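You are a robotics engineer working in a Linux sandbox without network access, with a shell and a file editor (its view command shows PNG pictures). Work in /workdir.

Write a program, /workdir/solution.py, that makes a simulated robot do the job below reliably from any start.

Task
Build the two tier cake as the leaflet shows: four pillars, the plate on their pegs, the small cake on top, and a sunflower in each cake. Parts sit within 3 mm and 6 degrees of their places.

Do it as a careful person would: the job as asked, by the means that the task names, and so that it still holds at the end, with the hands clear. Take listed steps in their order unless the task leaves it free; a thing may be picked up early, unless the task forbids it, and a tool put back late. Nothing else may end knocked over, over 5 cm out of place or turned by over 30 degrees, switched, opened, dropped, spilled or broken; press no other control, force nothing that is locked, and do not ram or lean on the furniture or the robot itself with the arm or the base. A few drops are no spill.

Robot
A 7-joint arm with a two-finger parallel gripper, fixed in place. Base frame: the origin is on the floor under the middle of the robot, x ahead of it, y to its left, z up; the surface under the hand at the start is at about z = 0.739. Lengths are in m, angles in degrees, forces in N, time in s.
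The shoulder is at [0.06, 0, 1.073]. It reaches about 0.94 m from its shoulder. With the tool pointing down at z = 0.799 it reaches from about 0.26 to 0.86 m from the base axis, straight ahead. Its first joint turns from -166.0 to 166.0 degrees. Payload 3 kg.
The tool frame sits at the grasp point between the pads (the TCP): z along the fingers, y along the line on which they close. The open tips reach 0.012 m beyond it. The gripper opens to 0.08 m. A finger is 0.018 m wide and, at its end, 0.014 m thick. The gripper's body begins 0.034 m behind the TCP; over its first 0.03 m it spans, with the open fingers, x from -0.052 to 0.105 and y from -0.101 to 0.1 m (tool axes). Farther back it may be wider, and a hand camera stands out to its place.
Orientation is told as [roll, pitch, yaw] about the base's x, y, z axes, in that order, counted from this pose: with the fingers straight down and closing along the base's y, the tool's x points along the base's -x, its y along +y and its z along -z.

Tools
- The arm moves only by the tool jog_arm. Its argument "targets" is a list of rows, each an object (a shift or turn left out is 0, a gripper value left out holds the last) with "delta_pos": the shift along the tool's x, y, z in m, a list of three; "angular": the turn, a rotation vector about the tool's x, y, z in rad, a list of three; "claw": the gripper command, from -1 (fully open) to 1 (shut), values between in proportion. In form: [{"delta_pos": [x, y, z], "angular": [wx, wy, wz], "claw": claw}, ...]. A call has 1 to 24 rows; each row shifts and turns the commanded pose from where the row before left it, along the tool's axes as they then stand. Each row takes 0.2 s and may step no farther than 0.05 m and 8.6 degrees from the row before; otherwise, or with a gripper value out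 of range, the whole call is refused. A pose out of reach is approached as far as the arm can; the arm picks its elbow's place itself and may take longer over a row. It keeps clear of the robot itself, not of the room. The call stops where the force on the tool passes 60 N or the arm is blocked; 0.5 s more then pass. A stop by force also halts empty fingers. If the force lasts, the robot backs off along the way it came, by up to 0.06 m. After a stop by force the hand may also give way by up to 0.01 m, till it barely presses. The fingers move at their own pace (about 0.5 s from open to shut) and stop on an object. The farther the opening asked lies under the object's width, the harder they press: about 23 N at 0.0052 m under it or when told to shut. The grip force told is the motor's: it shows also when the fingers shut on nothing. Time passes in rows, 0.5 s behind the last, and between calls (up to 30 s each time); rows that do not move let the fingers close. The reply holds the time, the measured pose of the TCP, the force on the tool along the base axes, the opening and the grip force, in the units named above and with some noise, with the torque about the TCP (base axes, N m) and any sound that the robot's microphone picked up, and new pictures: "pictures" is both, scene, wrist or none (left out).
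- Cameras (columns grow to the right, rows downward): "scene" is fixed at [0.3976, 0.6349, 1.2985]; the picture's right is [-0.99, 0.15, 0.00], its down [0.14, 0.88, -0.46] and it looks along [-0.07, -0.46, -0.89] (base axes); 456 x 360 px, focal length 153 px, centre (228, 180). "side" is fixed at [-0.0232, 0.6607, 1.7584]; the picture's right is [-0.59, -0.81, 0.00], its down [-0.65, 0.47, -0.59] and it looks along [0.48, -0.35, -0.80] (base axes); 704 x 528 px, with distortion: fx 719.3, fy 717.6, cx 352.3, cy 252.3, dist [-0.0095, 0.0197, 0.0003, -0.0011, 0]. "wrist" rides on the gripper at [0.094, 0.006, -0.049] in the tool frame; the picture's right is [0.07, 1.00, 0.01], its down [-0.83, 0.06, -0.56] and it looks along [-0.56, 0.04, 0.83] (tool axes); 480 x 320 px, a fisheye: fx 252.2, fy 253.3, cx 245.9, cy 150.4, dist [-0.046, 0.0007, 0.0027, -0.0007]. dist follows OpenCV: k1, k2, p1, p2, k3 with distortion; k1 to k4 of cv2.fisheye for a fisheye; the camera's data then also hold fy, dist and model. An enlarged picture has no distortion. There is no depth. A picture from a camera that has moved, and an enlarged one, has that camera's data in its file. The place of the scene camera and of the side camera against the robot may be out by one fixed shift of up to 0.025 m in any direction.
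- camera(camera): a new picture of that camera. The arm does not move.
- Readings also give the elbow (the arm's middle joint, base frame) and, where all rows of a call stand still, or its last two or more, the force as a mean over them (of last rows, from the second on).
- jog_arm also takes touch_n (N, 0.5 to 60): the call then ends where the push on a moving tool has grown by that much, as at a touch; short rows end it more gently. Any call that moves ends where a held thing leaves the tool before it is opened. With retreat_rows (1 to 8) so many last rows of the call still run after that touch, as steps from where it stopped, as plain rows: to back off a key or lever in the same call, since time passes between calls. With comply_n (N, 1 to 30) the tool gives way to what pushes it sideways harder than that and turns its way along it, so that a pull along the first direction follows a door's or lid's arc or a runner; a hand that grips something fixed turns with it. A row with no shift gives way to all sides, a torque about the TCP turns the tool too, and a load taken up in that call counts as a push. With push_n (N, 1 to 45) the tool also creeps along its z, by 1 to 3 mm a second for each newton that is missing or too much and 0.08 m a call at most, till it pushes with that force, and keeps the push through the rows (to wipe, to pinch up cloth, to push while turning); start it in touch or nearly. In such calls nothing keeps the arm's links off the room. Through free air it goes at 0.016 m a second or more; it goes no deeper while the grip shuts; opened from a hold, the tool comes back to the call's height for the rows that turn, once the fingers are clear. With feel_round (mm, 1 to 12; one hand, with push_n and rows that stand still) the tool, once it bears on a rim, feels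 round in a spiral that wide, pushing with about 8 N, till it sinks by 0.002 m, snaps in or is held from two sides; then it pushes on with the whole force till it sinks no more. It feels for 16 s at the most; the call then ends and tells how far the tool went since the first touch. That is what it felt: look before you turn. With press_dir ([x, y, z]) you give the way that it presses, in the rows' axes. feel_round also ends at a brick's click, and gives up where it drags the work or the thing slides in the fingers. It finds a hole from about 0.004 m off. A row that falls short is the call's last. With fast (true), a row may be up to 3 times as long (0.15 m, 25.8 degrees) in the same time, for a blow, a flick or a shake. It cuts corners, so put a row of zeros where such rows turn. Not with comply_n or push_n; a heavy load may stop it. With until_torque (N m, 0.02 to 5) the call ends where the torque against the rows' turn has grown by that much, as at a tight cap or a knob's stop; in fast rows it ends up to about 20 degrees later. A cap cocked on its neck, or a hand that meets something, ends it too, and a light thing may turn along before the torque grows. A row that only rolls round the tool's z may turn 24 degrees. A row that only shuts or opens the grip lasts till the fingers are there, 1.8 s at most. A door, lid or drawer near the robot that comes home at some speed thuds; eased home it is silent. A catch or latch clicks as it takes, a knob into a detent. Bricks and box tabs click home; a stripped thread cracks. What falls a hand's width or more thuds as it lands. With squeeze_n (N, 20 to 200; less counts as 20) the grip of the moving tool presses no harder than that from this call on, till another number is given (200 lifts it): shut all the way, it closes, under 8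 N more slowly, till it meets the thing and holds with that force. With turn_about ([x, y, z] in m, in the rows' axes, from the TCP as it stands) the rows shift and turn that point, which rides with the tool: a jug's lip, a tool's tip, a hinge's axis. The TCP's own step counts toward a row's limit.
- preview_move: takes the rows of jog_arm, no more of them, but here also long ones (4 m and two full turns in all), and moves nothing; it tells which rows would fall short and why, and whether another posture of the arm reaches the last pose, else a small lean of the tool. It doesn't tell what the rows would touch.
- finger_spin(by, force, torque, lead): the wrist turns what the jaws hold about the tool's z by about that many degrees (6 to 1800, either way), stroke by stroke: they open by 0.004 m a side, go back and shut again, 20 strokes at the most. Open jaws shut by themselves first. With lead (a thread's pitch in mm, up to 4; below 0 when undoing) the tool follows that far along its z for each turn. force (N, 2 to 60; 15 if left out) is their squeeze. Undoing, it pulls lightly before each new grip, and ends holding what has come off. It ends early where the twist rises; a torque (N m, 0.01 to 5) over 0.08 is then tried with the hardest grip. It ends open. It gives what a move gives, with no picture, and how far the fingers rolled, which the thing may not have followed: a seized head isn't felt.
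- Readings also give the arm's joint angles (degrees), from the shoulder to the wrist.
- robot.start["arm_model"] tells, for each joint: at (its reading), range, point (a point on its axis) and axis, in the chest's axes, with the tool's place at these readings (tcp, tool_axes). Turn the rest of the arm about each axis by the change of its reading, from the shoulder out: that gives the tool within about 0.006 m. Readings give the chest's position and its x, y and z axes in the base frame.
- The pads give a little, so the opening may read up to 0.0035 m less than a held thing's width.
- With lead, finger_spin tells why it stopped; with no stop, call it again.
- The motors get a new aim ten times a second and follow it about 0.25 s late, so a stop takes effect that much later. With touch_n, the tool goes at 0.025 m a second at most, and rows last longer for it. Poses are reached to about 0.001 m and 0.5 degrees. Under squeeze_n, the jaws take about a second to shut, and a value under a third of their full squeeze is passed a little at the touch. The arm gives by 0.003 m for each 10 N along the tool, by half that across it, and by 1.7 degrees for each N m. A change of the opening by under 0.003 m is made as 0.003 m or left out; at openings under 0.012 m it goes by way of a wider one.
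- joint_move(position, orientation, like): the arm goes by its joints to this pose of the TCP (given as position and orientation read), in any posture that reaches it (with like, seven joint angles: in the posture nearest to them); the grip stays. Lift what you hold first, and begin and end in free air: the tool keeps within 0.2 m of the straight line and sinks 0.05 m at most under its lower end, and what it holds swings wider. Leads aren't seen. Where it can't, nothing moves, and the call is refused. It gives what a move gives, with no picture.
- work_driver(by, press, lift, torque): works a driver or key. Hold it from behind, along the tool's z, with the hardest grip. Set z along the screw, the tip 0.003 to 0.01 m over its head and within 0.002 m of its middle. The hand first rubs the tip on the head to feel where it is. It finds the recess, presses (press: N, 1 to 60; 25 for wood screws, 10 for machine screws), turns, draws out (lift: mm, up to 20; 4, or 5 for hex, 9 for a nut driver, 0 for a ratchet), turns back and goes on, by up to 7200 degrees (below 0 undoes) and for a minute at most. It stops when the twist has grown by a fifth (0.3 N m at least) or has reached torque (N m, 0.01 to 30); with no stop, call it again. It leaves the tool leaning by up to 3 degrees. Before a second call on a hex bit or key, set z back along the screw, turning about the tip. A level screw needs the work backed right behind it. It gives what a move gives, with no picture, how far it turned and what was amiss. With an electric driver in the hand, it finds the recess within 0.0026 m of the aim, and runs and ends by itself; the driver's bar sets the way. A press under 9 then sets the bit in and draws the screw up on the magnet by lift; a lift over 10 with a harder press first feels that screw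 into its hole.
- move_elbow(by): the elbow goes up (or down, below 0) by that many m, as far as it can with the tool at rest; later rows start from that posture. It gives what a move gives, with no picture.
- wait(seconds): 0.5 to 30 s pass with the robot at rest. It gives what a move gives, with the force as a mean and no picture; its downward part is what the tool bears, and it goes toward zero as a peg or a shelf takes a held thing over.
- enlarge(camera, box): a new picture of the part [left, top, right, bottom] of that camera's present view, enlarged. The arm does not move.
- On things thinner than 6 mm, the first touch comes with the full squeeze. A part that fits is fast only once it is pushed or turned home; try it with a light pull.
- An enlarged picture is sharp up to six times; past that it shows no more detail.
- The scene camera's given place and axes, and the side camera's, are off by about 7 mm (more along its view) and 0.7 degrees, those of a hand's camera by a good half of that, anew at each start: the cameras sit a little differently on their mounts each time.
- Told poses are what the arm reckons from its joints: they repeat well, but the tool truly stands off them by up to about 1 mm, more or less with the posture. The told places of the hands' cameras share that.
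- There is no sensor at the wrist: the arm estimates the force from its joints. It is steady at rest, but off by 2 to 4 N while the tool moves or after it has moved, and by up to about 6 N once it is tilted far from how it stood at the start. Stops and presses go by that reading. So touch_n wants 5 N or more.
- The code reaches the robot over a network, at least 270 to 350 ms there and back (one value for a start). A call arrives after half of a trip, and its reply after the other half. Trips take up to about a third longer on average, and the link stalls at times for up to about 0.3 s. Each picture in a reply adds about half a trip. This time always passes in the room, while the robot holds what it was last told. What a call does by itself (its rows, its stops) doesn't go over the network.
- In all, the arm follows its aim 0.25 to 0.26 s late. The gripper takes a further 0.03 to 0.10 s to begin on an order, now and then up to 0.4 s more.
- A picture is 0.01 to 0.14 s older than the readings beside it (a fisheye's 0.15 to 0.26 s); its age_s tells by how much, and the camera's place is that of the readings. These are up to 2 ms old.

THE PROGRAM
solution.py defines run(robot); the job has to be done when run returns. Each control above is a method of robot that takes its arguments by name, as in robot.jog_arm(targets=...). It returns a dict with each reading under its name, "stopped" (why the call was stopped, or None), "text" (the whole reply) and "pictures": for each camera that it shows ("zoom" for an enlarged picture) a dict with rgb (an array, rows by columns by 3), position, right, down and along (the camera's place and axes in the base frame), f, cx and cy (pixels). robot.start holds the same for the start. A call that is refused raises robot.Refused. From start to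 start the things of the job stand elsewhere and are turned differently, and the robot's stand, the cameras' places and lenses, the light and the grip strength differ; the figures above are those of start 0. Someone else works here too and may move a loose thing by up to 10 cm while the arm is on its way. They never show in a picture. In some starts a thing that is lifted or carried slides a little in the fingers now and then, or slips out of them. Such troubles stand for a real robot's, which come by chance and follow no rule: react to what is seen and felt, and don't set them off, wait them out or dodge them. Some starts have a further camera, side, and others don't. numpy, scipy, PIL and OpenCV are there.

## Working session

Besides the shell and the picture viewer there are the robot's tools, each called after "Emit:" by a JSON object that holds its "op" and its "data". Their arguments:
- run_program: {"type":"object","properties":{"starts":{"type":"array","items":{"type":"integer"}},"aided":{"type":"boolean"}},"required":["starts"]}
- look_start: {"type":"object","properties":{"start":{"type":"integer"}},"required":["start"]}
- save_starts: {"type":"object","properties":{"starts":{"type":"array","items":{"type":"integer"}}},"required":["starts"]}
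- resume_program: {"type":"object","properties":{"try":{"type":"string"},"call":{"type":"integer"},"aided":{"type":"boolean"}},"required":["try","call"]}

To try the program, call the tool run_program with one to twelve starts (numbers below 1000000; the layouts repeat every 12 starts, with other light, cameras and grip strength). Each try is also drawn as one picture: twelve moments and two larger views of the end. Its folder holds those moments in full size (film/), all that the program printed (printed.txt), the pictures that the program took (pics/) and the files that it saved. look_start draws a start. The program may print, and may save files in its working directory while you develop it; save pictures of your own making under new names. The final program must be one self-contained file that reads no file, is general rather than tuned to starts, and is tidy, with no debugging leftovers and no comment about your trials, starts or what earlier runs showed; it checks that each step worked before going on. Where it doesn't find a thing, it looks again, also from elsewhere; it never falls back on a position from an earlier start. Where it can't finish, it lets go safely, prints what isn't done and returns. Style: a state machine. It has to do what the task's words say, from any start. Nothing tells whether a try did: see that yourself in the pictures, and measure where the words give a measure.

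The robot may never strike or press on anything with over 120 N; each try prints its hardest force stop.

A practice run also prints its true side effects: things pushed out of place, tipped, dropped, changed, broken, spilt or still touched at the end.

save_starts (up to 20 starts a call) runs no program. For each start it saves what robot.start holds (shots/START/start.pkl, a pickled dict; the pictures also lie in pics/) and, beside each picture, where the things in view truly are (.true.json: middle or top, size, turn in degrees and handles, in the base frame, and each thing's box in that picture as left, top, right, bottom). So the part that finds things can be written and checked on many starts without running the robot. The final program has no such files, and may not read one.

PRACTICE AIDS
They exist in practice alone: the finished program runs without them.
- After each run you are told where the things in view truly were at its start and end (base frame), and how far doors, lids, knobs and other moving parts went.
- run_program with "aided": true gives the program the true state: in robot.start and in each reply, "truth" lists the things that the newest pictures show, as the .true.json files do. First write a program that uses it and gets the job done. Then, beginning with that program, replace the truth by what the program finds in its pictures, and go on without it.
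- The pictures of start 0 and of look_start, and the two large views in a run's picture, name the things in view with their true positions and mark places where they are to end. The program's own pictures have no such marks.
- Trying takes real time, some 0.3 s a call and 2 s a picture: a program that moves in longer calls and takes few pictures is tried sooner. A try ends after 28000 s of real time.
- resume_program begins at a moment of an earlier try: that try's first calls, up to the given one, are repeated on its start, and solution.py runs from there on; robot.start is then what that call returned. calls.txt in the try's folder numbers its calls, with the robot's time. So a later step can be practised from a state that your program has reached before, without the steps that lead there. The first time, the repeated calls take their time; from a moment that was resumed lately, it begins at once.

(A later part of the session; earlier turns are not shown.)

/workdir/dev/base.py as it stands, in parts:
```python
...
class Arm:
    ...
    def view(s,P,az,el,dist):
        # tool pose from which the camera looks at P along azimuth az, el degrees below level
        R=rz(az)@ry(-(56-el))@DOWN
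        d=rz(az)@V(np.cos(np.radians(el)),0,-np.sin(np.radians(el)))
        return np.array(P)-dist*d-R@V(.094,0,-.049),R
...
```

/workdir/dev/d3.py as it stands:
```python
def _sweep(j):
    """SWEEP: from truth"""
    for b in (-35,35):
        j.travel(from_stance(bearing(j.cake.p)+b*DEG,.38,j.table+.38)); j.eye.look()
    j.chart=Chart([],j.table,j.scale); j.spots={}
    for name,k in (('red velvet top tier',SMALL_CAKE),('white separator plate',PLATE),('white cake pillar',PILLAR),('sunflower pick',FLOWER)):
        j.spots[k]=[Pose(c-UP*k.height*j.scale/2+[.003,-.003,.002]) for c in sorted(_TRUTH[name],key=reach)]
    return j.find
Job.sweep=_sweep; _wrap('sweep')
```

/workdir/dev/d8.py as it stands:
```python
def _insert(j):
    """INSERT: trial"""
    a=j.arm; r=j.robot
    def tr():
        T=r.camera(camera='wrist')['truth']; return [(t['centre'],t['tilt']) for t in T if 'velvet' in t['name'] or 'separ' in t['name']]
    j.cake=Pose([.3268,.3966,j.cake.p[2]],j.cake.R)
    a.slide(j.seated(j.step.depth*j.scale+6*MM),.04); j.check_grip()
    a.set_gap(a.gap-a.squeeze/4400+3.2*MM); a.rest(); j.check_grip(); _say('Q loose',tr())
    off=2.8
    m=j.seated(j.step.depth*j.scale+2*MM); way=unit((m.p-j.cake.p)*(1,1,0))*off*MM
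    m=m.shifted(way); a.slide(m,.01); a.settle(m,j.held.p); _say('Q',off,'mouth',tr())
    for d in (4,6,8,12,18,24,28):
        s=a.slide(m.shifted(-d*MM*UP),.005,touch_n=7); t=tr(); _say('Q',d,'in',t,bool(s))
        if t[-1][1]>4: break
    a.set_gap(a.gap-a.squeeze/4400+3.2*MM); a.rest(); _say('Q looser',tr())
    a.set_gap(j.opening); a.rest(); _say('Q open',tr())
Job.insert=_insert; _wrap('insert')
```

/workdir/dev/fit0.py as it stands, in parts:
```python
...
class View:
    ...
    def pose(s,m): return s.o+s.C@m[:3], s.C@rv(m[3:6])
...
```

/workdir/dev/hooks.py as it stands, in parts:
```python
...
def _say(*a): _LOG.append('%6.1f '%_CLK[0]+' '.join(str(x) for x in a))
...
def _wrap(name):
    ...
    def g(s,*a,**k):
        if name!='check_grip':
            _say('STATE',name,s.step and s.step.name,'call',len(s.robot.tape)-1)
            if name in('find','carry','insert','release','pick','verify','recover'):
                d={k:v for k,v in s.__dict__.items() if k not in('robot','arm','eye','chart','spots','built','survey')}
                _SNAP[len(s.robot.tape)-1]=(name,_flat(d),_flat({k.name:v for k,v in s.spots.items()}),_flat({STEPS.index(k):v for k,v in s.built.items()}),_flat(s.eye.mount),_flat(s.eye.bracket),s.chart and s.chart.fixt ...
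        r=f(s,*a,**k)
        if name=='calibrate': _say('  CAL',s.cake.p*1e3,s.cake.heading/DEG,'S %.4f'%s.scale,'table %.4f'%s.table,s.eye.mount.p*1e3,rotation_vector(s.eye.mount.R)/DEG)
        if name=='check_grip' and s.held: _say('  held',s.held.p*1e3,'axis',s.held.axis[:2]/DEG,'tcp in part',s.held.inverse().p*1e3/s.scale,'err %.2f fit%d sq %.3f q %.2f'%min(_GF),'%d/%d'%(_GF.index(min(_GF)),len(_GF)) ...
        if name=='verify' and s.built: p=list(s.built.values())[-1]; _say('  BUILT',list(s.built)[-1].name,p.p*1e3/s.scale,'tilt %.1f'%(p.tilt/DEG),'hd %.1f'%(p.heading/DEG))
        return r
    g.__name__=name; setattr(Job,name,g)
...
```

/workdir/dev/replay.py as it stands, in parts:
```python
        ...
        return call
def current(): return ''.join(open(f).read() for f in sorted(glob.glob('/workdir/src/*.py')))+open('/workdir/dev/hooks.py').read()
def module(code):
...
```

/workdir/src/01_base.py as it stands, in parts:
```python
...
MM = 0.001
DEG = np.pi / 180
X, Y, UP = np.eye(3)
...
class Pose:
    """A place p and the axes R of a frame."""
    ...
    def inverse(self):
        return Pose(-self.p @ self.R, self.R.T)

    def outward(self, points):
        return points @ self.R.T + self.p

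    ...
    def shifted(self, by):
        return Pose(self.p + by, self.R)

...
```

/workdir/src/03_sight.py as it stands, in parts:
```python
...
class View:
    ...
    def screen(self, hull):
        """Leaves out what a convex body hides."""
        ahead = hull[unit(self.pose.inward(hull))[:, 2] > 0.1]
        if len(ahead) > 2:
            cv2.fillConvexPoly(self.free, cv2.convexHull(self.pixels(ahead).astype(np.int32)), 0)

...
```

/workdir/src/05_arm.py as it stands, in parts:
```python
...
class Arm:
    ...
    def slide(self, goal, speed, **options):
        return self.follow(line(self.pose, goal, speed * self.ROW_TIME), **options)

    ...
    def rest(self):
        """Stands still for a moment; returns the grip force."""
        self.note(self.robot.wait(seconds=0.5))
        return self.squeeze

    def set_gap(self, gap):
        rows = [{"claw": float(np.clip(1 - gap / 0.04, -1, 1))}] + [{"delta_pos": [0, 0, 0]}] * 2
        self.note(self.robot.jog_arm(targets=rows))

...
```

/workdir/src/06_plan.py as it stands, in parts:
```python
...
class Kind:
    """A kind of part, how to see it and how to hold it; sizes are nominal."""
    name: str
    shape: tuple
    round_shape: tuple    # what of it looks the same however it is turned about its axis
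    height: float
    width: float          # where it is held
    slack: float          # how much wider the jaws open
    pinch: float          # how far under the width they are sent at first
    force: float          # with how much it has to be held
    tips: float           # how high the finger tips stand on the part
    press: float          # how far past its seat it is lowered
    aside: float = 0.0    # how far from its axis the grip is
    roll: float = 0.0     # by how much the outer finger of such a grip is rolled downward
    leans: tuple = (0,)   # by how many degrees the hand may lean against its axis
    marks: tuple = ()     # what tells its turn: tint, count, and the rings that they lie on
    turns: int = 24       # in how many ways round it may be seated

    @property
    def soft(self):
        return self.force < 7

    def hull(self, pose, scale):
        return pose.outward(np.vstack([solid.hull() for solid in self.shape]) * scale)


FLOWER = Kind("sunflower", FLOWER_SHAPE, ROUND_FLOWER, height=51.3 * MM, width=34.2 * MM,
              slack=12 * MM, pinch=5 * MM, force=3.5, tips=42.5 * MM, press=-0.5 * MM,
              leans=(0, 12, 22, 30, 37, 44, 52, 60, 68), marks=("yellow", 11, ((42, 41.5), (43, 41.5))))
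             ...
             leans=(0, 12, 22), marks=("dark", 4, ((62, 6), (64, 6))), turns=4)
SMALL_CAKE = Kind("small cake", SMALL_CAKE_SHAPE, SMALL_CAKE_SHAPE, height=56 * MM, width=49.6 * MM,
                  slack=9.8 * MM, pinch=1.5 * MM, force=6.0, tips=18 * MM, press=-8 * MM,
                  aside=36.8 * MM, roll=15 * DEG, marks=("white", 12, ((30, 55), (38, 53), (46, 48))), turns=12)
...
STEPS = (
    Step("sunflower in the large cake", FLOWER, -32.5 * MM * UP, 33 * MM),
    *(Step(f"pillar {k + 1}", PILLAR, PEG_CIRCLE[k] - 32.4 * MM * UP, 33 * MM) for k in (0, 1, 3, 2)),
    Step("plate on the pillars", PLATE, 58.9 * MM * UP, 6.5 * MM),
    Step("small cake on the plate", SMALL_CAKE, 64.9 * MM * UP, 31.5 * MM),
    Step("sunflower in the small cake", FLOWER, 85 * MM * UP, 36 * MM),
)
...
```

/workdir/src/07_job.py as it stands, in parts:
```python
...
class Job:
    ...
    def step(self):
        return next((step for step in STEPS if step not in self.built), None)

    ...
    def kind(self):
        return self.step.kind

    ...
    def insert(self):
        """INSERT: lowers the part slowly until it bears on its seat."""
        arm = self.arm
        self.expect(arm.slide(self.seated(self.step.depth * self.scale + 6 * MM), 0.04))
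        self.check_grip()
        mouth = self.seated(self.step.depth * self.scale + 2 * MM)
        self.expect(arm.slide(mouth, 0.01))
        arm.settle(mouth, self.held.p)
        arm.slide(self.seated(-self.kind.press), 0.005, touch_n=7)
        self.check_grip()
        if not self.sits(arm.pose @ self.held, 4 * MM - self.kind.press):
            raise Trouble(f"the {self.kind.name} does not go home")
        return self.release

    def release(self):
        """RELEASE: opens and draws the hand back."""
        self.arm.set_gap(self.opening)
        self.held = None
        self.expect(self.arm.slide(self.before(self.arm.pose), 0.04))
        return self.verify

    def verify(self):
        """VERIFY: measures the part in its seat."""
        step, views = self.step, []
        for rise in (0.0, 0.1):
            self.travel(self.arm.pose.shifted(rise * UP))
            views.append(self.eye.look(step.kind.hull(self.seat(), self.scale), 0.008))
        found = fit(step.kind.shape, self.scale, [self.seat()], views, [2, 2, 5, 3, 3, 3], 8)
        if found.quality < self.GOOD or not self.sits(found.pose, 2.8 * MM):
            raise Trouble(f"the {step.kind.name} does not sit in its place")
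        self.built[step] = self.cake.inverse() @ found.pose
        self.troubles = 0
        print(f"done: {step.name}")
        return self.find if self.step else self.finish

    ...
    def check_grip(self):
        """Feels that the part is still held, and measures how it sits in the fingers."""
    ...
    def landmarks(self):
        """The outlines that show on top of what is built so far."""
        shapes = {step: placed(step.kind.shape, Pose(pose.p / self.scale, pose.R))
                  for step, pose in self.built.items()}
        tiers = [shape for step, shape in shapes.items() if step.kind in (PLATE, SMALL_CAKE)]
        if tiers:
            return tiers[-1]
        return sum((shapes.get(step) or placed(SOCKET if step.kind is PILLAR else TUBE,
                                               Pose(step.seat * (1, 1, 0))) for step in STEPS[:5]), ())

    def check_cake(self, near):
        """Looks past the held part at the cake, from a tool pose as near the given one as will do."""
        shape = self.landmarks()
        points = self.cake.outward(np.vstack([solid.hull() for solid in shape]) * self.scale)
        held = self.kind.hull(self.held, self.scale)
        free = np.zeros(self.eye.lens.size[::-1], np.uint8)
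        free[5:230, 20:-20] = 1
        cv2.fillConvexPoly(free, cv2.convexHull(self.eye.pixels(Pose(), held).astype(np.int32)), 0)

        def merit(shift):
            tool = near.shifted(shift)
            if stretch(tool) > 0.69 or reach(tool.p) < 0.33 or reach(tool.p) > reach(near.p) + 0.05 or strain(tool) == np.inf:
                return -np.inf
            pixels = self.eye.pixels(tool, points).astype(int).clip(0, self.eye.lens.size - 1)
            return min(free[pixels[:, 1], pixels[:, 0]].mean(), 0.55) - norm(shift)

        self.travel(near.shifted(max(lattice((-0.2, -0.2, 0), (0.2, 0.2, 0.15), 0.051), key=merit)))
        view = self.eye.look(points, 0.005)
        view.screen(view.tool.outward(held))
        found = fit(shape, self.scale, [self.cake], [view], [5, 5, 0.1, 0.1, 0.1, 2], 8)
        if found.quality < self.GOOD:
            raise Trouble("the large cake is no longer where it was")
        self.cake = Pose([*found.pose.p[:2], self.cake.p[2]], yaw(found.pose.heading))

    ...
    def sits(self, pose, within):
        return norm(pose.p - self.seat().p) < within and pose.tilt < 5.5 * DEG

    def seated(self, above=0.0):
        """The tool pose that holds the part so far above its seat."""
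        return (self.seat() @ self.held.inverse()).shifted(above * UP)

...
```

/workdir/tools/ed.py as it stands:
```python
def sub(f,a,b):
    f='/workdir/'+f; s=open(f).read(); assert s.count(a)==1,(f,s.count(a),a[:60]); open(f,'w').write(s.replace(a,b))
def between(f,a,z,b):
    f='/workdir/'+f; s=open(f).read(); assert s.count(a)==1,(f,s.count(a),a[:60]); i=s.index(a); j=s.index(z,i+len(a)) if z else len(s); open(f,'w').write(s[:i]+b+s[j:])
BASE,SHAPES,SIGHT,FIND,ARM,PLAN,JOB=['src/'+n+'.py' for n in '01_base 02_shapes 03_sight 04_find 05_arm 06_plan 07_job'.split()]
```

```bash
cd /workdir && python - <<'E'
s=open('dev/d8.py').read()
s=s.replace("    a.set_gap(a.gap-a.squeeze/4400+3.2*MM); a.rest(); j.check_grip(); _say('Q loose',tr())\n","").replace('off=2.8','off=3.2')
s=s.replace("    a.set_gap(a.gap-a.squeeze/4400+3.2*MM); a.rest(); _say('Q looser',tr())\n","")
s+="object.__setattr__(SMALL_CAKE,'force',3.4)\n"
open('dev/d8.py','w').write(s)
exec(open('tools/ed.py').read())
sub(PLAN,'''width=49.6 * MM,
                  slack=9.8 * MM, pinch=1.5 * MM''','''width=51 * MM,
                  slack=8.4 * MM, pinch=2.9 * MM''')
sub(PLAN,'FLOWER, 85 * MM * UP, 36 * MM','FLOWER, 89 * MM * UP, 32 * MM')
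E
./mr 020_start2 299 dev/d8.py
```

```text
(no output)
```

Emit:
{"op": "resume_program", "data": {"try": "020_start2", "call": 299, "aided": true}}

```text
start 2: the program ran to its end; ended at 572 s after 42 calls; force stops 0; side effects: the hand isn't clear of tc upper; picture: runs/030_start2/film.png
truly, at the start (base frame, m): large lemon ring cake middle [0.326, 0.396, 0.785], turned -67.0 degrees; white cake pillar middle [0.163, 0.547, 0.792], turned 34.0 degrees; white cake pillar middle [0.21, 0.573, 0.792], turned -147.0 degrees; white cake pillar middle [0.256, 0.6, 0.792], turned -168.0 degrees; white cake pillar middle [0.303, 0.626, 0.792], turned 162.0 degrees; sunflower pick middle [-0.034, 0.696, 0.762], turned 100.0 degrees; white separator plate middle [0.664, 0.132, 0.755], turned -113.0 degrees; red velvet top tier middle [0.47, 0.007, 0.793], turned -146.0 degrees; sunflower pick middle [0.07, 0.779, 0.762], turned 13.0 degrees; flower block middle [0.095, 0.652, 0.755], turned -52.0 degrees; pillar block middle [0.233, 0.587, 0.755], turned -60.0 degrees
truly, at the end (base frame, m): large lemon ring cake middle [0.326, 0.396, 0.785], turned -67.0 degrees; white cake pillar middle [0.35, 0.456, 0.85], turned 12.0 degrees; white cake pillar middle [0.267, 0.42, 0.85], turned -154.0 degrees; white cake pillar middle [0.386, 0.372, 0.85], turned 162.0 degrees; white cake pillar middle [0.302, 0.336, 0.85], turned 141.0 degrees; sunflower pick middle [0.326, 0.397, 0.825], turned 60.0 degrees; white separator plate middle [0.327, 0.396, 0.913], turned -67.0 degrees; red velvet top tier middle [0.328, 0.396, 0.929], turned -110.0 degrees; sunflower pick middle [0.07, 0.779, 0.762], turned 13.0 degrees; pillar block middle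 [0.233, 0.587, 0.755], turned -61.0 degrees; flower block middle [0.095, 0.652, 0.755], turned -52.0 degrees; leaflet middle [0.716, 0.464, 0.867], turned -51.0 degrees
```

```bash
cd /workdir && grep ' Q \|held \[\|touch_n\|check_cake\|PRINT' runs/030_start2/log.txt | cut -c1-170
```

```text
 522.9  #8 jog_ 15 {'touch_n': 9} [0.4656, 0.0439, 0.795] [-14.7, 0.3, 9.2] F [-1.1, -1.2, -0.6] gap 0.0603 0.1   j0,4
 543.4   held [  5.78 -28.8   43.97] axis [ -6.99 -15.76] tcp in part [ 9.88 37.76 33.97] err 0.23 fit5 sq 0.097 q 0.92 3/7
 553.0   fit9 check_cake q 0.94 p [326.17 395.25 833.46] tilt [-0.1  -0.02] hd 66.8 78.4:0.91/149 4.25:0.94/77 3.9:0.84/33 moved [-0.74 -1.29 -0.02]
 557.3   held [  6.27 -28.41  46.25] axis [ -9.03 -16.24] tcp in part [ 9.48 38.48 35.9 ] err 0.20 fit13 sq 0.097 q 0.93 3/7
 561.0   held [  6.16 -28.39  46.47] axis [ -9.   -16.13] tcp in part [ 9.42 38.46 36.18] err 0.20 fit20 sq 0.095 q 0.94 3/7
 563.2 Q 3.2 mouth [([0.325, 0.396, 0.913], 0), ([0.322, 0.399, 0.962], 1)]
 565.4  #36 jog_ 4 {'touch_n': 7} [0.2914, 0.4232, 0.9683] [-16.5, -9.2, 53.5] F [0.2, 0.3, -1.4] gap 0.0468 2.5   j50,14
 565.4 Q 4 in [([0.326, 0.395, 0.913], 0), ([0.322, 0.399, 0.961], 2)] False
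 567.6  #38 jog_ 4 {'touch_n': 7} [0.292, 0.4228, 0.9648] [-16.5, -9.2, 53.5] F [0.1, 0.7, -1.8] gap 0.0468 1.9   j50,14
 567.6 Q 6 in [([0.326, 0.395, 0.913], 0), ([0.322, 0.399, 0.961], 5)] False
 571.1 Q open [([0.327, 0.396, 0.913], 0), ([0.328, 0.396, 0.929], 0)]
```

```bash
cd /workdir && python - <<'E'
exec(open('tools/ed.py').read())
sub(PLAN,'pinch=5 * MM, force=3.5,','pinch=5.3 * MM, force=3.0,')
sub(PLAN,'press=-8 * MM','press=-31.5 * MM')
sub(PLAN,"# how far past its seat it is lowered","# how far past its seat it is lowered; a squeezed ring won't pass its post")
sub(JOB,'''        arm.slide(self.seated(-self.kind.press), 0.005, touch_n=7)
        self.check_grip()
        if not self.sits(arm.pose @ self.held, 4 * MM - self.kind.press):
''','''        short = -self.kind.press * self.scale
        arm.slide(self.seated(short), 0.005, touch_n=7)
        self.check_grip()
        if not self.sits((arm.pose @ self.held).shifted(-max(short, 0) * UP), 3 * MM):
''')
sub(JOB,'''        self.built[step] = self.cake.inverse() @ found.pose
''','''        self.built[step] = Pose(step.seat * self.scale, self.cake.R.T @ found.pose.R)
''')
between(JOB,'        tiers = [shape','        return sum(','''        if STEPS[5] in shapes:
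            return shapes[STEPS[5]]
''')
sub(JOB,'''        view.screen(view.tool.outward(held))
''','''        view.screen(view.tool.outward(held))
        if STEPS[6] in self.built:
            view.screen(SMALL_CAKE.hull(self.cake @ self.built[STEPS[6]], self.scale))
''')
sub(JOB,'''        self.arm.set_gap(self.opening)
        self.held = None
''','''        self.arm.set_gap(self.opening)
        self.arm.rest()
        self.held = None
''')
sub('dev/hooks.py',"""        if name=='verify' and s.built: p=list(s.built.values())[-1]; _say('  BUILT',list(s.built)[-1].name,p.p*1e3/s.scale,'tilt %.1f'%(p.tilt/DEG),'hd %.1f'%(p.heading/DEG))
""","")
E
cat tools/summ.py; ./mk dev/d3.py
```

```text
import json,pickle,glob,os,sys
import numpy as np
ss=sorted([int(x) for x in os.listdir('shots')],key=lambda s:(s%12,s))
for s in ss:
    d=pickle.load(open(f'shots/{s}/start.pkl','rb'))
    seen={}
    for f in sorted(glob.glob(f'shots/{s}/pics/*.true.json')):
        for t in json.load(open(f))['things']:
            seen[(t['name'],tuple(t['centre']))]=t
    o=f"{s%12:2d} {s:3d} {'S' if 'side' in d['pictures'] else '-'} "
    for n in('large','sunfl','white sep','red v'):
        for t in sorted(seen.values(),key=lambda t:t['centre']):
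            if t['name'].startswith(n):
                o+=f" {n[:3]} {t['centre'][0]:.3f},{t['centre'][1]:.3f}"+(f" T{t['tilt']}" if t['tilt'] else '')+(f" sz{t['size'][0]} y{t['yaw']:.0f}" if n=='large' else '')
    print(o)
```

Emit:
{"op": "run_program", "data": {"starts": [60,61,62,63,64,65,66,67,68,69,70,71], "aided": true}}

```text
start 60: the program ran to its end; ended at 126 s after 71 calls; force stops 0; side effects: tc flower0 was dropped, not set down; picture: runs/031_start60/film.png
truly, at the start (base frame, m): large lemon ring cake middle [0.454, 0.202, 0.789], turned -96.0 degrees; white cake pillar middle [0.306, 0.417, 0.796], turned 109.0 degrees; white cake pillar middle [0.358, 0.433, 0.796], turned -37.0 degrees; white cake pillar middle [0.41, 0.448, 0.796], turned -4.0 degrees; white cake pillar middle [0.462, 0.464, 0.796], turned 155.0 degrees; sunflower pick middle [0.585, 0.542, 0.766], turned 171.0 degrees; white separator plate middle [0.575, -0.087, 0.759], turned -82.0 degrees; red velvet top tier middle [0.386, -0.138, 0.797], turned 104.0 degrees; sunflower pick middle [0.571, 0.72, 0.766], turned -130.0 degrees; pillar block middle [0.384, 0.441, 0.759], turned -73.0 degrees; flower block middle [0.447, 0.612, 0.759], turned -89.0 degrees
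truly, at the end (base frame, m): large lemon ring cake middle [0.454, 0.202, 0.789], turned -96.0 degrees; white cake pillar middle [0.306, 0.417, 0.796], turned 109.0 degrees; white cake pillar middle [0.358, 0.433, 0.796], turned -37.0 degrees; white cake pillar middle [0.41, 0.448, 0.796], turned -4.0 degrees; white cake pillar middle [0.462, 0.464, 0.796], turned 155.0 degrees; sunflower pick middle [0.538, 0.326, 0.767], turned 152.0 degrees; white separator plate middle [0.575, -0.087, 0.759], turned -82.0 degrees; red velvet top tier middle [0.386, -0.138, 0.797], turned 104.0 degrees; sunflower pick middle [0.571, 0.72, 0.766], turned -130.0 degrees; pillar block middle [0.384, 0.441, 0.759], turned -73.0 degrees; flower block middle [0.447, 0.612, 0.759], turned -89.0 degrees; leaflet middle [0.788, -0.047, 0.864], turned -86.0 degrees

start 61: the program ran to its end; ended at 134 s after 80 calls; force stops 0; side effects: tc flower0 is still touched; picture: runs/031_start61/film.png
truly, at the start (base frame, m): large lemon ring cake middle [0.258, 0.486, 0.792], turned -120.0 degrees; white cake pillar middle [0.016, 0.559, 0.799], turned 161.0 degrees; white cake pillar middle [0.043, 0.603, 0.799], turned -120.0 degrees; white cake pillar middle [0.071, 0.647, 0.799], turned 130.0 degrees; white cake pillar middle [0.098, 0.691, 0.799], turned 61.0 degrees; sunflower pick middle [-0.081, 0.785, 0.771], turned 35.0 degrees; white separator plate middle [0.593, 0.377, 0.764], turned -36.0 degrees; red velvet top tier middle [0.416, 0.163, 0.801], turned 147.0 degrees; sunflower pick middle [0.218, 0.854, 0.771], turned 47.0 degrees; pillar block middle [0.057, 0.625, 0.764], turned -32.0 degrees
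truly, at the end (base frame, m): large lemon ring cake middle [0.258, 0.486, 0.792], turned -120.0 degrees; white cake pillar middle [0.016, 0.559, 0.799], turned 161.0 degrees; white cake pillar middle [0.043, 0.603, 0.799], turned -120.0 degrees; white cake pillar middle [0.071, 0.647, 0.799], turned 130.0 degrees; white cake pillar middle [0.098, 0.691, 0.799], turned 61.0 degrees; sunflower pick middle [0.259, 0.487, 0.841], turned -13.0 degrees; white separator plate middle [0.593, 0.377, 0.764], turned -36.0 degrees; red velvet top tier middle [0.416, 0.163, 0.801], turned 147.0 degrees; sunflower pick middle [0.218, 0.854, 0.771], turned 47.0 degrees; pillar block middle [0.057, 0.625, 0.764], turned -32.0 degrees; round riser middle [0.425, 0.184, 0.76], turned -22.0 degrees; flower block middle [0.022, 0.752, 0.764], turned -30.0 degrees; leaflet middle [0.706, 0.564, 0.872], turned -44.0 degrees

start 62: the program ran to its end; ended at 500 s after 305 calls; force stops 0; side effects: tc plate is still touched; picture: runs/031_start62/film.png
truly, at the start (base frame, m): large lemon ring cake middle [0.326, 0.396, 0.785], turned -67.0 degrees; white cake pillar middle [0.163, 0.547, 0.792], turned 34.0 degrees; white cake pillar middle [0.21, 0.573, 0.792], turned -147.0 degrees; white cake pillar middle [0.256, 0.6, 0.792], turned -168.0 degrees; white cake pillar middle [0.303, 0.626, 0.792], turned 162.0 degrees; sunflower pick middle [-0.034, 0.696, 0.762], turned 100.0 degrees; white separator plate middle [0.664, 0.132, 0.755], turned -113.0 degrees; red velvet top tier middle [0.47, 0.007, 0.793], turned -146.0 degrees; sunflower pick middle [0.07, 0.779, 0.762], turned 13.0 degrees; pillar block middle [0.233, 0.587, 0.755], turned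 -60.0 degrees; flower block middle [0.095, 0.652, 0.755], turned -52.0 degrees
truly, at the end (base frame, m): large lemon ring cake middle [0.327, 0.396, 0.785], turned -67.0 degrees; white cake pillar middle [0.351, 0.456, 0.85], turned 10.0 degrees; white cake pillar middle [0.267, 0.42, 0.85], turned 159.0 degrees; white cake pillar middle [0.387, 0.372, 0.85], turned 168.0 degrees; white cake pillar middle [0.303, 0.336, 0.85], turned 139.0 degrees; sunflower pick middle [0.328, 0.397, 0.825], turned 63.0 degrees; white separator plate middle [0.329, 0.4, 0.92], turned -67.0 degrees; red velvet top tier middle [0.47, 0.007, 0.793], turned -146.0 degrees; sunflower pick middle [0.07, 0.779, 0.762], turned 13.0 degrees; pillar block middle [0.233, 0.586, 0.755], turned -60.0 degrees; flower block middle [0.095, 0.652, 0.755], turned -52.0 degrees; leaflet middle [0.716, 0.464, 0.867], turned -51.0 degrees

start 63: the program ran to its end; ended at 703 s after 412 calls; force stops 0; side effects: none; picture: runs/031_start63/film.png
truly, at the start (base frame, m): large lemon ring cake middle [0.509, 0.147, 0.794], turned -76.0 degrees; white cake pillar middle [0.459, 0.395, 0.801], turned 86.0 degrees; white cake pillar middle [0.512, 0.399, 0.801], turned 40.0 degrees; white cake pillar middle [0.564, 0.404, 0.801], turned -35.0 degrees; white cake pillar middle [0.617, 0.408, 0.801], turned -79.0 degrees; sunflower pick middle [0.422, 0.501, 0.772], turned 175.0 degrees; white separator plate middle [0.621, -0.211, 0.765], turned 88.0 degrees; red velvet top tier middle [0.422, -0.186, 0.804], turned 169.0 degrees; sunflower pick middle [0.691, 0.61, 0.772], turned -104.0 degrees; pillar block middle [0.538, 0.401, 0.765], turned -85.0 degrees
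truly, at the end (base frame, m): large lemon ring cake middle [0.509, 0.147, 0.794], turned -76.0 degrees; white cake pillar middle [0.542, 0.202, 0.859], turned 72.0 degrees; white cake pillar middle [0.455, 0.18, 0.859], turned 21.0 degrees; white cake pillar middle [0.564, 0.115, 0.859], turned -65.0 degrees; white cake pillar middle [0.476, 0.092, 0.859], turned -95.0 degrees; sunflower pick middle [0.51, 0.147, 0.835], turned -122.0 degrees; white separator plate middle [0.51, 0.147, 0.921], turned -166.0 degrees; red velvet top tier middle [0.509, 0.149, 0.938], turned -143.0 degrees; sunflower pick middle [0.51, 0.147, 0.958], turned 49.0 degrees

start 64: the program ran to its end; ended at 123 s after 73 calls; force stops 0; side effects: none; picture: runs/031_start64/film.png
truly, at the start (base frame, m): large lemon ring cake middle [0.342, 0.462, 0.779], turned -9.0 degrees; white cake pillar middle [0.063, 0.554, 0.786], turned -100.0 degrees; white cake pillar middle [0.102, 0.587, 0.786], turned -93.0 degrees; white cake pillar middle [0.142, 0.62, 0.786], turned -42.0 degrees; white cake pillar middle [0.181, 0.653, 0.786], turned 56.0 degrees; sunflower pick middle [-0.078, 0.668, 0.757], turned 119.0 degrees; white separator plate middle [0.629, 0.292, 0.75], turned -54.0 degrees; red velvet top tier middle [0.505, 0.143, 0.788], turned -23.0 degrees; sunflower pick middle [0.095, 0.822, 0.757], turned 95.0 degrees
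truly, at the end (base frame, m): large lemon ring cake middle [0.342, 0.462, 0.779], turned -9.0 degrees; white cake pillar middle [0.063, 0.554, 0.786], turned -100.0 degrees; white cake pillar middle [0.102, 0.587, 0.786], turned -93.0 degrees; white cake pillar middle [0.142, 0.62, 0.786], turned -42.0 degrees; white cake pillar middle [0.181, 0.653, 0.786], turned 56.0 degrees; sunflower pick middle [-0.141, 0.719, 0.751], turned 107.0 degrees; white separator plate middle [0.629, 0.292, 0.75], turned -54.0 degrees; red velvet top tier middle [0.505, 0.143, 0.788], turned -23.0 degrees; sunflower pick middle [0.095, 0.822, 0.757], turned 95.0 degrees; flower block middle [0.101, 0.717, 0.76], turned 130.0 degrees; pillar block middle [0.122, 0.603, 0.751], turned -50.0 degrees

start 65: the program ran to its end; ended at 140 s after 82 calls; force stops 0; side effects: tc flower0 is still touched; picture: runs/031_start65/film.png
truly, at the start (base frame, m): large lemon ring cake middle [0.56, 0.161, 0.785], turned -82.0 degrees; white cake pillar middle [0.422, 0.411, 0.792], turned -175.0 degrees; white cake pillar middle [0.47, 0.39, 0.792], turned 141.0 degrees; white cake pillar middle [0.518, 0.369, 0.792], turned -17.0 degrees; white cake pillar middle [0.566, 0.348, 0.792], turned 94.0 degrees; sunflower pick middle [0.484, 0.63, 0.763], turned -163.0 degrees; white separator plate middle [0.608, -0.203, 0.756], turned 174.0 degrees; red velvet top tier middle [0.374, -0.219, 0.795], turned -65.0 degrees; sunflower pick middle [0.686, 0.495, 0.763], turned 14.0 degrees; pillar block middle [0.494, 0.38, 0.757], turned -114.0 degrees; flower block middle [0.524, 0.537, 0.757], turned -71.0 degrees
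truly, at the end (base frame, m): large lemon ring cake middle [0.56, 0.161, 0.785], turned -82.0 degrees; white cake pillar middle [0.422, 0.411, 0.792], turned -175.0 degrees; white cake pillar middle [0.47, 0.39, 0.792], turned 141.0 degrees; white cake pillar middle [0.518, 0.369, 0.792], turned -17.0 degrees; white cake pillar middle [0.566, 0.348, 0.792], turned 94.0 degrees; sunflower pick middle [0.561, 0.162, 0.83], turned 159.0 degrees; white separator plate middle [0.608, -0.203, 0.756], turned 174.0 degrees; red velvet top tier middle [0.374, -0.219, 0.795], turned -65.0 degrees; sunflower pick middle [0.686, 0.495, 0.763], turned 14.0 degrees; pillar block middle [0.494, 0.38, 0.757], turned -114.0 degrees; leaflet middle [0.844, -0.108, 0.876], turned -90.0 degrees; flower block middle [0.524, 0.537, 0.757], turned -71.0 degrees

start 66: the program ran to its end; ended at 137 s after 83 calls; force stops 0; side effects: tc flower0 is still touched; picture: runs/031_start66/film.png
truly, at the start (base frame, m): large lemon ring cake middle [0.436, 0.236, 0.782], turned -172.0 degrees; white cake pillar middle [0.415, 0.485, 0.789], turned -175.0 degrees; white cake pillar middle [0.467, 0.491, 0.789], turned 3.0 degrees; white cake pillar middle [0.519, 0.497, 0.789], turned 46.0 degrees; white cake pillar middle [0.571, 0.502, 0.789], turned 15.0 degrees; sunflower pick middle [0.4, 0.672, 0.76], turned 160.0 degrees; white separator plate middle [0.549, -0.029, 0.753], turned 33.0 degrees; red velvet top tier middle [0.396, -0.114, 0.792], turned 161.0 degrees; sunflower pick middle [0.597, 0.667, 0.754], turned -124.0 degrees; round riser middle [0.382, -0.126, 0.749], turned -103.0 degrees
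truly, at the end (base frame, m): large lemon ring cake middle [0.436, 0.236, 0.782], turned -172.0 degrees; white cake pillar middle [0.415, 0.485, 0.789], turned -175.0 degrees; white cake pillar middle [0.467, 0.491, 0.789], turned 3.0 degrees; white cake pillar middle [0.519, 0.497, 0.789], turned 46.0 degrees; white cake pillar middle [0.571, 0.502, 0.789], turned 15.0 degrees; sunflower pick middle [0.437, 0.237, 0.831], turned 140.0 degrees; white separator plate middle [0.549, -0.029, 0.753], turned 33.0 degrees; red velvet top tier middle [0.396, -0.114, 0.792], turned 161.0 degrees; sunflower pick middle [0.597, 0.667, 0.754], turned -124.0 degrees; pillar block middle [0.493, 0.494, 0.753], turned -84.0 degrees; round riser middle [0.382, -0.126, 0.749], turned -103.0 degrees; leaflet middle [0.814, 0.005, 0.86], turned -79.0 degrees

start 67: the program ran to its end; ended at 142 s after 84 calls; force stops 0; side effects: tc flower0 is still touched; picture: runs/031_start67/film.png
truly, at the start (base frame, m): large lemon ring cake middle [0.566, -0.349, 0.788], turned -128.0 degrees; white cake pillar middle [0.647, -0.092, 0.795], turned -64.0 degrees; white cake pillar middle [0.686, -0.131, 0.795], turned 144.0 degrees; white cake pillar middle [0.725, -0.169, 0.795], turned 120.0 degrees; white cake pillar middle [0.764, -0.208, 0.795], turned 52.0 degrees; sunflower pick middle [0.812, 0.024, 0.765], turned 153.0 degrees; white separator plate middle [0.37, -0.57, 0.758], turned -139.0 degrees; red velvet top tier middle [0.23, -0.453, 0.796], turned -80.0 degrees; sunflower pick middle [0.942, -0.121, 0.765], turned 17.0 degrees; flower block middle [0.756, -0.059, 0.758], turned -138.0 degrees; pillar block middle [0.705, -0.15, 0.758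], turned -135.0 degrees
truly, at the end (base frame, m): large lemon ring cake middle [0.566, -0.349, 0.788], turned -128.0 degrees; white cake pillar middle [0.647, -0.092, 0.795], turned -64.0 degrees; white cake pillar middle [0.686, -0.131, 0.795], turned 144.0 degrees; white cake pillar middle [0.725, -0.169, 0.795], turned 120.0 degrees; white cake pillar middle [0.764, -0.208, 0.795], turned 52.0 degrees; sunflower pick middle [0.567, -0.35, 0.836], turned 108.0 degrees; white separator plate middle [0.37, -0.57, 0.758], turned -139.0 degrees; red velvet top tier middle [0.23, -0.453, 0.796], turned -80.0 degrees; sunflower pick middle [0.942, -0.121, 0.765], turned 17.0 degrees; pillar block middle [0.705, -0.15, 0.758], turned -135.0 degrees; flower block middle [0.756, -0.059, 0.758], turned -138.0 degrees; leaflet middle [0.584, -0.733, 0.88], turned -134.0 degrees; round riser middle [0.208, -0.456, 0.752], turned -100.0 degrees

start 68: the program ran to its end; ended at 226 s after 131 calls; force stops 0; side effects: tc pillar0 is still touched; picture: runs/031_start68/film.png
truly, at the start (base frame, m): large lemon ring cake middle [0.514, 0.272, 0.792], turned -135.0 degrees; white cake pillar middle [0.293, 0.404, 0.799], turned -131.0 degrees; white cake pillar middle [0.333, 0.437, 0.799], turned 141.0 degrees; white cake pillar middle [0.372, 0.47, 0.799], turned 125.0 degrees; white cake pillar middle [0.412, 0.503, 0.799], turned 166.0 degrees; sunflower pick middle [0.171, 0.545, 0.775], turned 42.0 degrees; white separator plate middle [0.792, 0.126, 0.764], turned -57.0 degrees; red velvet top tier middle [0.598, 0.046, 0.802], turned 180.0 degrees; sunflower pick middle [0.493, 0.665, 0.771], turned -103.0 degrees; flower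 block middle [0.197, 0.519, 0.764], turned -19.0 degrees; pillar block middle [0.353, 0.453, 0.764], turned -50.0 degrees
truly, at the end (base frame, m): large lemon ring cake middle [0.514, 0.272, 0.791], turned -135.0 degrees; white cake pillar middle [0.576, 0.273, 0.854], turned -165.0 degrees; white cake pillar middle [0.333, 0.437, 0.799], turned 141.0 degrees; white cake pillar middle [0.372, 0.47, 0.799], turned 125.0 degrees; white cake pillar middle [0.412, 0.503, 0.799], turned 166.0 degrees; sunflower pick middle [0.514, 0.273, 0.831], turned -13.0 degrees; white separator plate middle [0.792, 0.126, 0.764], turned -57.0 degrees; red velvet top tier middle [0.598, 0.046, 0.802], turned 180.0 degrees; sunflower pick middle [0.493, 0.665, 0.771], turned -103.0 degrees; pillar block middle [0.353, 0.453, 0.764], turned -50.0 degrees; leaflet middle [0.882, 0.373, 0.885], turned -47.0 degrees

start 69: the program ran to its end; ended at 116 s after 69 calls; force stops 0; side effects: none; picture: runs/031_start69/film.png
truly, at the start (base frame, m): large lemon ring cake middle [0.595, 0.14, 0.784], turned -98.0 degrees; white cake pillar middle [0.393, 0.366, 0.79], turned -67.0 degrees; white cake pillar middle [0.443, 0.359, 0.79], turned -132.0 degrees; white cake pillar middle [0.494, 0.351, 0.79], turned 30.0 degrees; white cake pillar middle [0.544, 0.344, 0.79], turned -17.0 degrees; sunflower pick middle [0.376, 0.477, 0.762], turned -104.0 degrees; white separator plate middle [0.636, -0.138, 0.755], turned -81.0 degrees; red velvet top tier middle [0.446, -0.283, 0.794], turned -56.0 degrees; sunflower pick middle [0.695, 0.58, 0.762], turned -8.0 degrees; pillar block middle [0.468, 0.355, 0.756], turned -98.0 degrees
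truly, at the end (base frame, m): large lemon ring cake middle [0.595, 0.14, 0.784], turned -98.0 degrees; white cake pillar middle [0.393, 0.366, 0.79], turned -67.0 degrees; white cake pillar middle [0.443, 0.359, 0.79], turned -131.0 degrees; white cake pillar middle [0.494, 0.351, 0.79], turned 31.0 degrees; white cake pillar middle [0.544, 0.344, 0.79], turned -17.0 degrees; sunflower pick middle [0.5, 0.416, 0.766], turned -124.0 degrees; white separator plate middle [0.636, -0.138, 0.755], turned -81.0 degrees; red velvet top tier middle [0.446, -0.283, 0.794], turned -56.0 degrees; sunflower pick middle [0.695, 0.58, 0.762], turned -8.0 degrees; pillar block middle [0.468, 0.355, 0.756], turned -98.0 degrees; flower block middle [0.571, 0.465, 0.756], turned -80.0 degrees

start 70: the program ran to its end; ended at 145 s after 85 calls; force stops 0; side effects: tc flower0 is still touched; picture: runs/031_start70/film.png
truly, at the start (base frame, m): large lemon ring cake middle [0.577, 0.217, 0.786], turned -110.0 degrees; white cake pillar middle [0.467, 0.437, 0.793], turned 42.0 degrees; white cake pillar middle [0.52, 0.439, 0.793], turned 103.0 degrees; white cake pillar middle [0.573, 0.441, 0.793], turned 85.0 degrees; white cake pillar middle [0.627, 0.443, 0.793], turned -151.0 degrees; sunflower pick middle [0.481, 0.674, 0.764], turned 177.0 degrees; white separator plate middle [0.608, -0.085, 0.757], turned 100.0 degrees; red velvet top tier middle [0.42, -0.134, 0.794], turned 103.0 degrees; sunflower pick middle [0.692, 0.633, 0.764], turned 162.0 degrees; pillar block middle [0.547, 0.44, 0.757], turned -88.0 degrees
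truly, at the end (base frame, m): large lemon ring cake middle [0.577, 0.217, 0.786], turned -110.0 degrees; white cake pillar middle [0.467, 0.437, 0.793], turned 42.0 degrees; white cake pillar middle [0.52, 0.439, 0.793], turned 103.0 degrees; white cake pillar middle [0.573, 0.441, 0.793], turned 85.0 degrees; white cake pillar middle [0.627, 0.443, 0.793], turned -151.0 degrees; sunflower pick middle [0.577, 0.218, 0.83], turned 144.0 degrees; white separator plate middle [0.608, -0.085, 0.757], turned 100.0 degrees; red velvet top tier middle [0.42, -0.134, 0.794], turned 103.0 degrees; sunflower pick middle [0.692, 0.633, 0.764], turned 162.0 degrees; pillar block middle [0.547, 0.44, 0.757], turned -88.0 degrees; leaflet middle [0.857, 0.008, 0.874], turned -93.0 degrees; flower block middle [0.519, 0.571, 0.757], turned -59.0 degrees

start 71: the program ran to its end; ended at 203 s after 108 calls; force stops 0; side effects: tc flower0 is still touched; picture: runs/031_start71/film.png
truly, at the start (base frame, m): large lemon ring cake middle [0.525, 0.382, 0.791], turned 50.0 degrees; white cake pillar middle [0.334, 0.538, 0.798], turned -14.0 degrees; white cake pillar middle [0.372, 0.577, 0.798], turned 149.0 degrees; white cake pillar middle [0.41, 0.616, 0.798], turned 171.0 degrees; white cake pillar middle [0.448, 0.655, 0.798], turned -81.0 degrees; sunflower pick middle [0.19, 0.596, 0.773], turned 93.0 degrees; white separator plate middle [0.808, 0.196, 0.761], turned -56.0 degrees; red velvet top tier middle [0.682, 0.059, 0.799], turned -51.0 degrees; sunflower pick middle [0.363, 0.776, 0.768], turned 156.0 degrees; flower block middle [0.226, 0.589, 0.761], turned -30.0 degrees; pillar block middle [0.391, 0.597, 0.761], turned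 -44.0 degrees
truly, at the end (base frame, m): large lemon ring cake middle [0.525, 0.382, 0.791], turned 50.0 degrees; white cake pillar middle [0.334, 0.538, 0.798], turned -14.0 degrees; white cake pillar middle [0.372, 0.577, 0.798], turned 149.0 degrees; white cake pillar middle [0.41, 0.616, 0.798], turned 171.0 degrees; white cake pillar middle [0.448, 0.655, 0.798], turned -81.0 degrees; sunflower pick middle [0.525, 0.382, 0.834], turned 53.0 degrees; white separator plate middle [0.808, 0.196, 0.761], turned -56.0 degrees; red velvet top tier middle [0.682, 0.059, 0.799], turned -51.0 degrees; sunflower pick middle [0.363, 0.776, 0.768], turned 156.0 degrees; pillar block middle [0.391, 0.597, 0.761], turned -44.0 degrees; flower block middle [0.227, 0.589, 0.761], turned -30.0 degrees; round riser middle [0.702, 0.048, 0.755], turned -48.0 degrees; leaflet middle [0.934, 0.46, 0.876], turned -50.0 degrees
```

```bash
cd /workdir && cat > tools/lg <<'E'
#!/bin/bash
# lg run [from-pattern] [to-pattern]
sed -n "/${2:-CAL}/,/${3:-ZZZ}/p" /workdir/runs/$1/log.txt | sed -E "s/ wait 0 .* gap/ w/; s/stopped in row ([0-9]+): the held thing left.*/LEFT r\1/; s/stopped in row ([0-9]+): the force on the tool changed.*/TOUCH r\1/; s/\{'touch_n': ([0-9]+)\}/t\1/; s/ +j-?[0-9]+,-?[0-9]+$//; s/, / /g; s/  +/ /g; s/ jog_//" | awk '/ w /{printf " |%s %s",$4,$5; next}{printf "\n%s",substr($0,1,170)}END{print ""}'
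E
for s in 60 69 64; do echo == $s; tools/lg 031_start$s 'STATE pick'; done
```

```text
== 60

 96.0 STATE pick sunflower in the large cake call 53
 99.8 #55 3 [0.5988 0.4074 0.9695] [0.2 -0.3 37.4] F [1.1 -0.5 0.8] gap 0.0471 0.0
 102.1 #56 7 [0.5857 0.5424 0.864] [-0.4 0.2 67.6] F [0.8 1.1 1.2] gap 0.0471 0.1 |0.0471 0.2
 103.5 fit5 pick q 0.98 p [585.11 542.14 739.24] tilt [-0.05 0. ] hd 7.7 17.1:0.93/85 40.25:0.96/132 38.85:0.96/132 moved [-0.56 -0.03 0.11]
 107.8 #59 14 t9 [0.5846 0.5428 0.7963] [0.1 0.3 68.0] F [0.2 0.0 1.2] gap 0.0471 0.1
 109.5 #60 4 [0.5857 0.5425 0.7951] [0.1 0.3 68.0] F [0.1 0.1 1.6] gap 0.0471 0.0
 111.4 #61 3 [0.5846 0.5424 0.7955] [0.1 0.3 68.0] F [0.2 -0.1 1.6] gap 0.0264 18.6 LEFT r3 |0.031 3.0 |0.031 3.2
 116.8 #64 9 [0.5844 0.5425 0.8464] [0.1 0.3 68.0] F [0.4 -0.6 0.8] gap 0.031 3.1
 116.8 true sunflower pick [0.584 0.542 0.817] yaw 171.0 tilt 1 [0.79 0.844]
 116.8 STATE carry sunflower in the large cake call 64 |0.031 3.1
 118.2 held [ 1.06 -0.02 55.89] axis [ 0.21 -0.1 ] tcp in part [ 0.5 1.12 54.06] err 0.12 fit8 sq 0.102 q 0.93 2/7
 123.0 #68 22 [0.5143 0.2964 0.9057] [-0.2 0.3 38.1] F [0.5 -0.5 0.1] gap 0.0298 0.1 LEFT r15
 123.0 true sunflower pick [0.539 0.326 0.767] yaw 152.0 tilt 58 [0.716 0.818] |0.0298 0.0 |0.0298 0.0
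 125.9 PRINT carry: the arm was stopped: LEFT r15
 125.9 PRINT not done: sunflower in the large cake pillar 1 pillar 2 pillar 4 pillar 3 plate on the pillars small cake on the plate sunflower in the small cake
== 69

 88.7 STATE pick sunflower in the large cake call 53
 92.2 #55 3 [0.2466 0.4548 0.9676] [0.2 0.1 67.7] F [0.1 1.5 0.5] gap 0.045 0.2
 94.4 #56 7 [0.3797 0.4841 0.8618] [0.3 12.3 57.0] F [0.4 1.4 0.3] gap 0.045 0.0 |0.045 0.0
 95.8 fit5 pick q 0.98 p [375.78 477.76 737.42] tilt [-0.07 0.25] hd 26.9 17.1:0.94/85 40.25:0.96/132 38.85:0.96/132 moved [ 0.51 -0.05 0.01]
 100.1 #59 15 t9 [0.3755 0.4775 0.7924] [0.3 12.2 57.1] F [0.8 0.7 0.7] gap 0.045 0.1
 102.2 #60 3 [0.3758 0.4779 0.7928] [0.1 12.3 57.1] F [0.5 0.7 0.5] gap 0.0288 4.4 |0.0292 4.6 |0.0292 4.5
 107.5 #63 9 [0.376 0.4779 0.8427] [0.1 12.3 57.1] F [0.4 1.0 -0.6] gap 0.0292 5.1
 107.5 true sunflower pick [0.377 0.478 0.812] yaw -104.0 tilt 0 [0.787 0.837]
 107.5 STATE carry sunflower in the large cake call 63 |0.0292 4.7
 108.9 held [-11.62 0.13 53.56] axis [11.75 -1.05] tcp in part [-0.78 0.59 56.3 ] err 0.15 fit9 sq 0.104 q 0.93 3/7
 113.3 #67 24 [0.4851 0.3711 0.9262] [-0.5 12.0 44.0] F [1.6 1.9 1.5] gap 0.0277 0.0 LEFT r13
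 113.3 true sunflower pick [0.5 0.416 0.766] yaw -124.0 tilt 8 [0.733 0.799] |0.0277 0.1 |0.0277 0.0
 115.9 PRINT carry: the arm was stopped: LEFT r13
 115.9 PRINT not done: sunflower in the large cake pillar 1 pillar 2 pillar 4 pillar 3 plate on the pillars small cake on the plate sunflower in the small cake
== 64

 90.6 STATE pick sunflower in the large cake call 53
 94.0 #55 3 [-0.155 0.5581 0.9613] [-0.3 -0.1 111.0] F [0.0 -0.1 0.7] gap 0.0461 0.0
 96.2 #56 7 [-0.0761 0.6684 0.8561] [-0.2 0.4 95.4] F [-0.5 -1.3 0.5] gap 0.0461 0.0 |0.0461 0.0
 97.5 fit5 pick q 0.99 p [-77.68 667.16 732.76] tilt [-0.13 -0.07] hd 20.2 17.1:0.94/84 40.25:0.96/132 38.85:0.96/132 moved [-1.78 -0.23 0.05]
 101.7 #59 14 t9 [-0.0776 0.6673 0.7866] [-0.2 -0.1 95.4] F [-0.5 -1.3 1.3] gap 0.0461 0.1
 101.7 true sunflower pick [-0.141 0.719 0.751] yaw 107.0 tilt 47 [0.696 0.807]
 103.4 #60 3 [-0.0776 0.6672 0.7866] [-0.2 -0.1 95.4] F [-0.6 -1.3 1.2] gap 0.0281 0.1 |0.0281 0.0 |0.0281 0.0
 107.5 #63 3 [-0.0776 0.6672 0.7866] [-0.2 -0.1 95.4] F [-0.6 -1.2 1.2] gap 0.0309 0.0
 109.1 #64 3 [-0.0776 0.6672 0.7866] [-0.2 -0.1 95.4] F [-0.6 -1.2 1.2] gap 0.026 0.0 |0.026 0.0 |0.026 0.0
 113.7 #67 3 [-0.0776 0.6672 0.7866] [-0.2 -0.1 95.4] F [-0.6 -1.3 1.2] gap 0.0291 0.0
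 115.4 #68 3 [-0.0776 0.6672 0.7866] [-0.2 -0.1 95.4] F [-0.6 -1.2 1.4] gap 0.023 0.0 |0.023 0.0 |0.023 0.1
 120.7 #71 9 [-0.0779 0.6672 0.8368] [-0.2 -0.1 95.4] F [1.0 -0.7 -0.4] gap 0.023 0.0
 120.7 STATE carry sunflower in the large cake call 71 |0.023 0.0
 122.0 PRINT carry: the sunflower is not in the hand
 122.0 PRINT not done: sunflower in the large cake pillar 1 pillar 2 pillar 4 pillar 3 plate on the pillars small cake on the plate sunflower in the small cake
```

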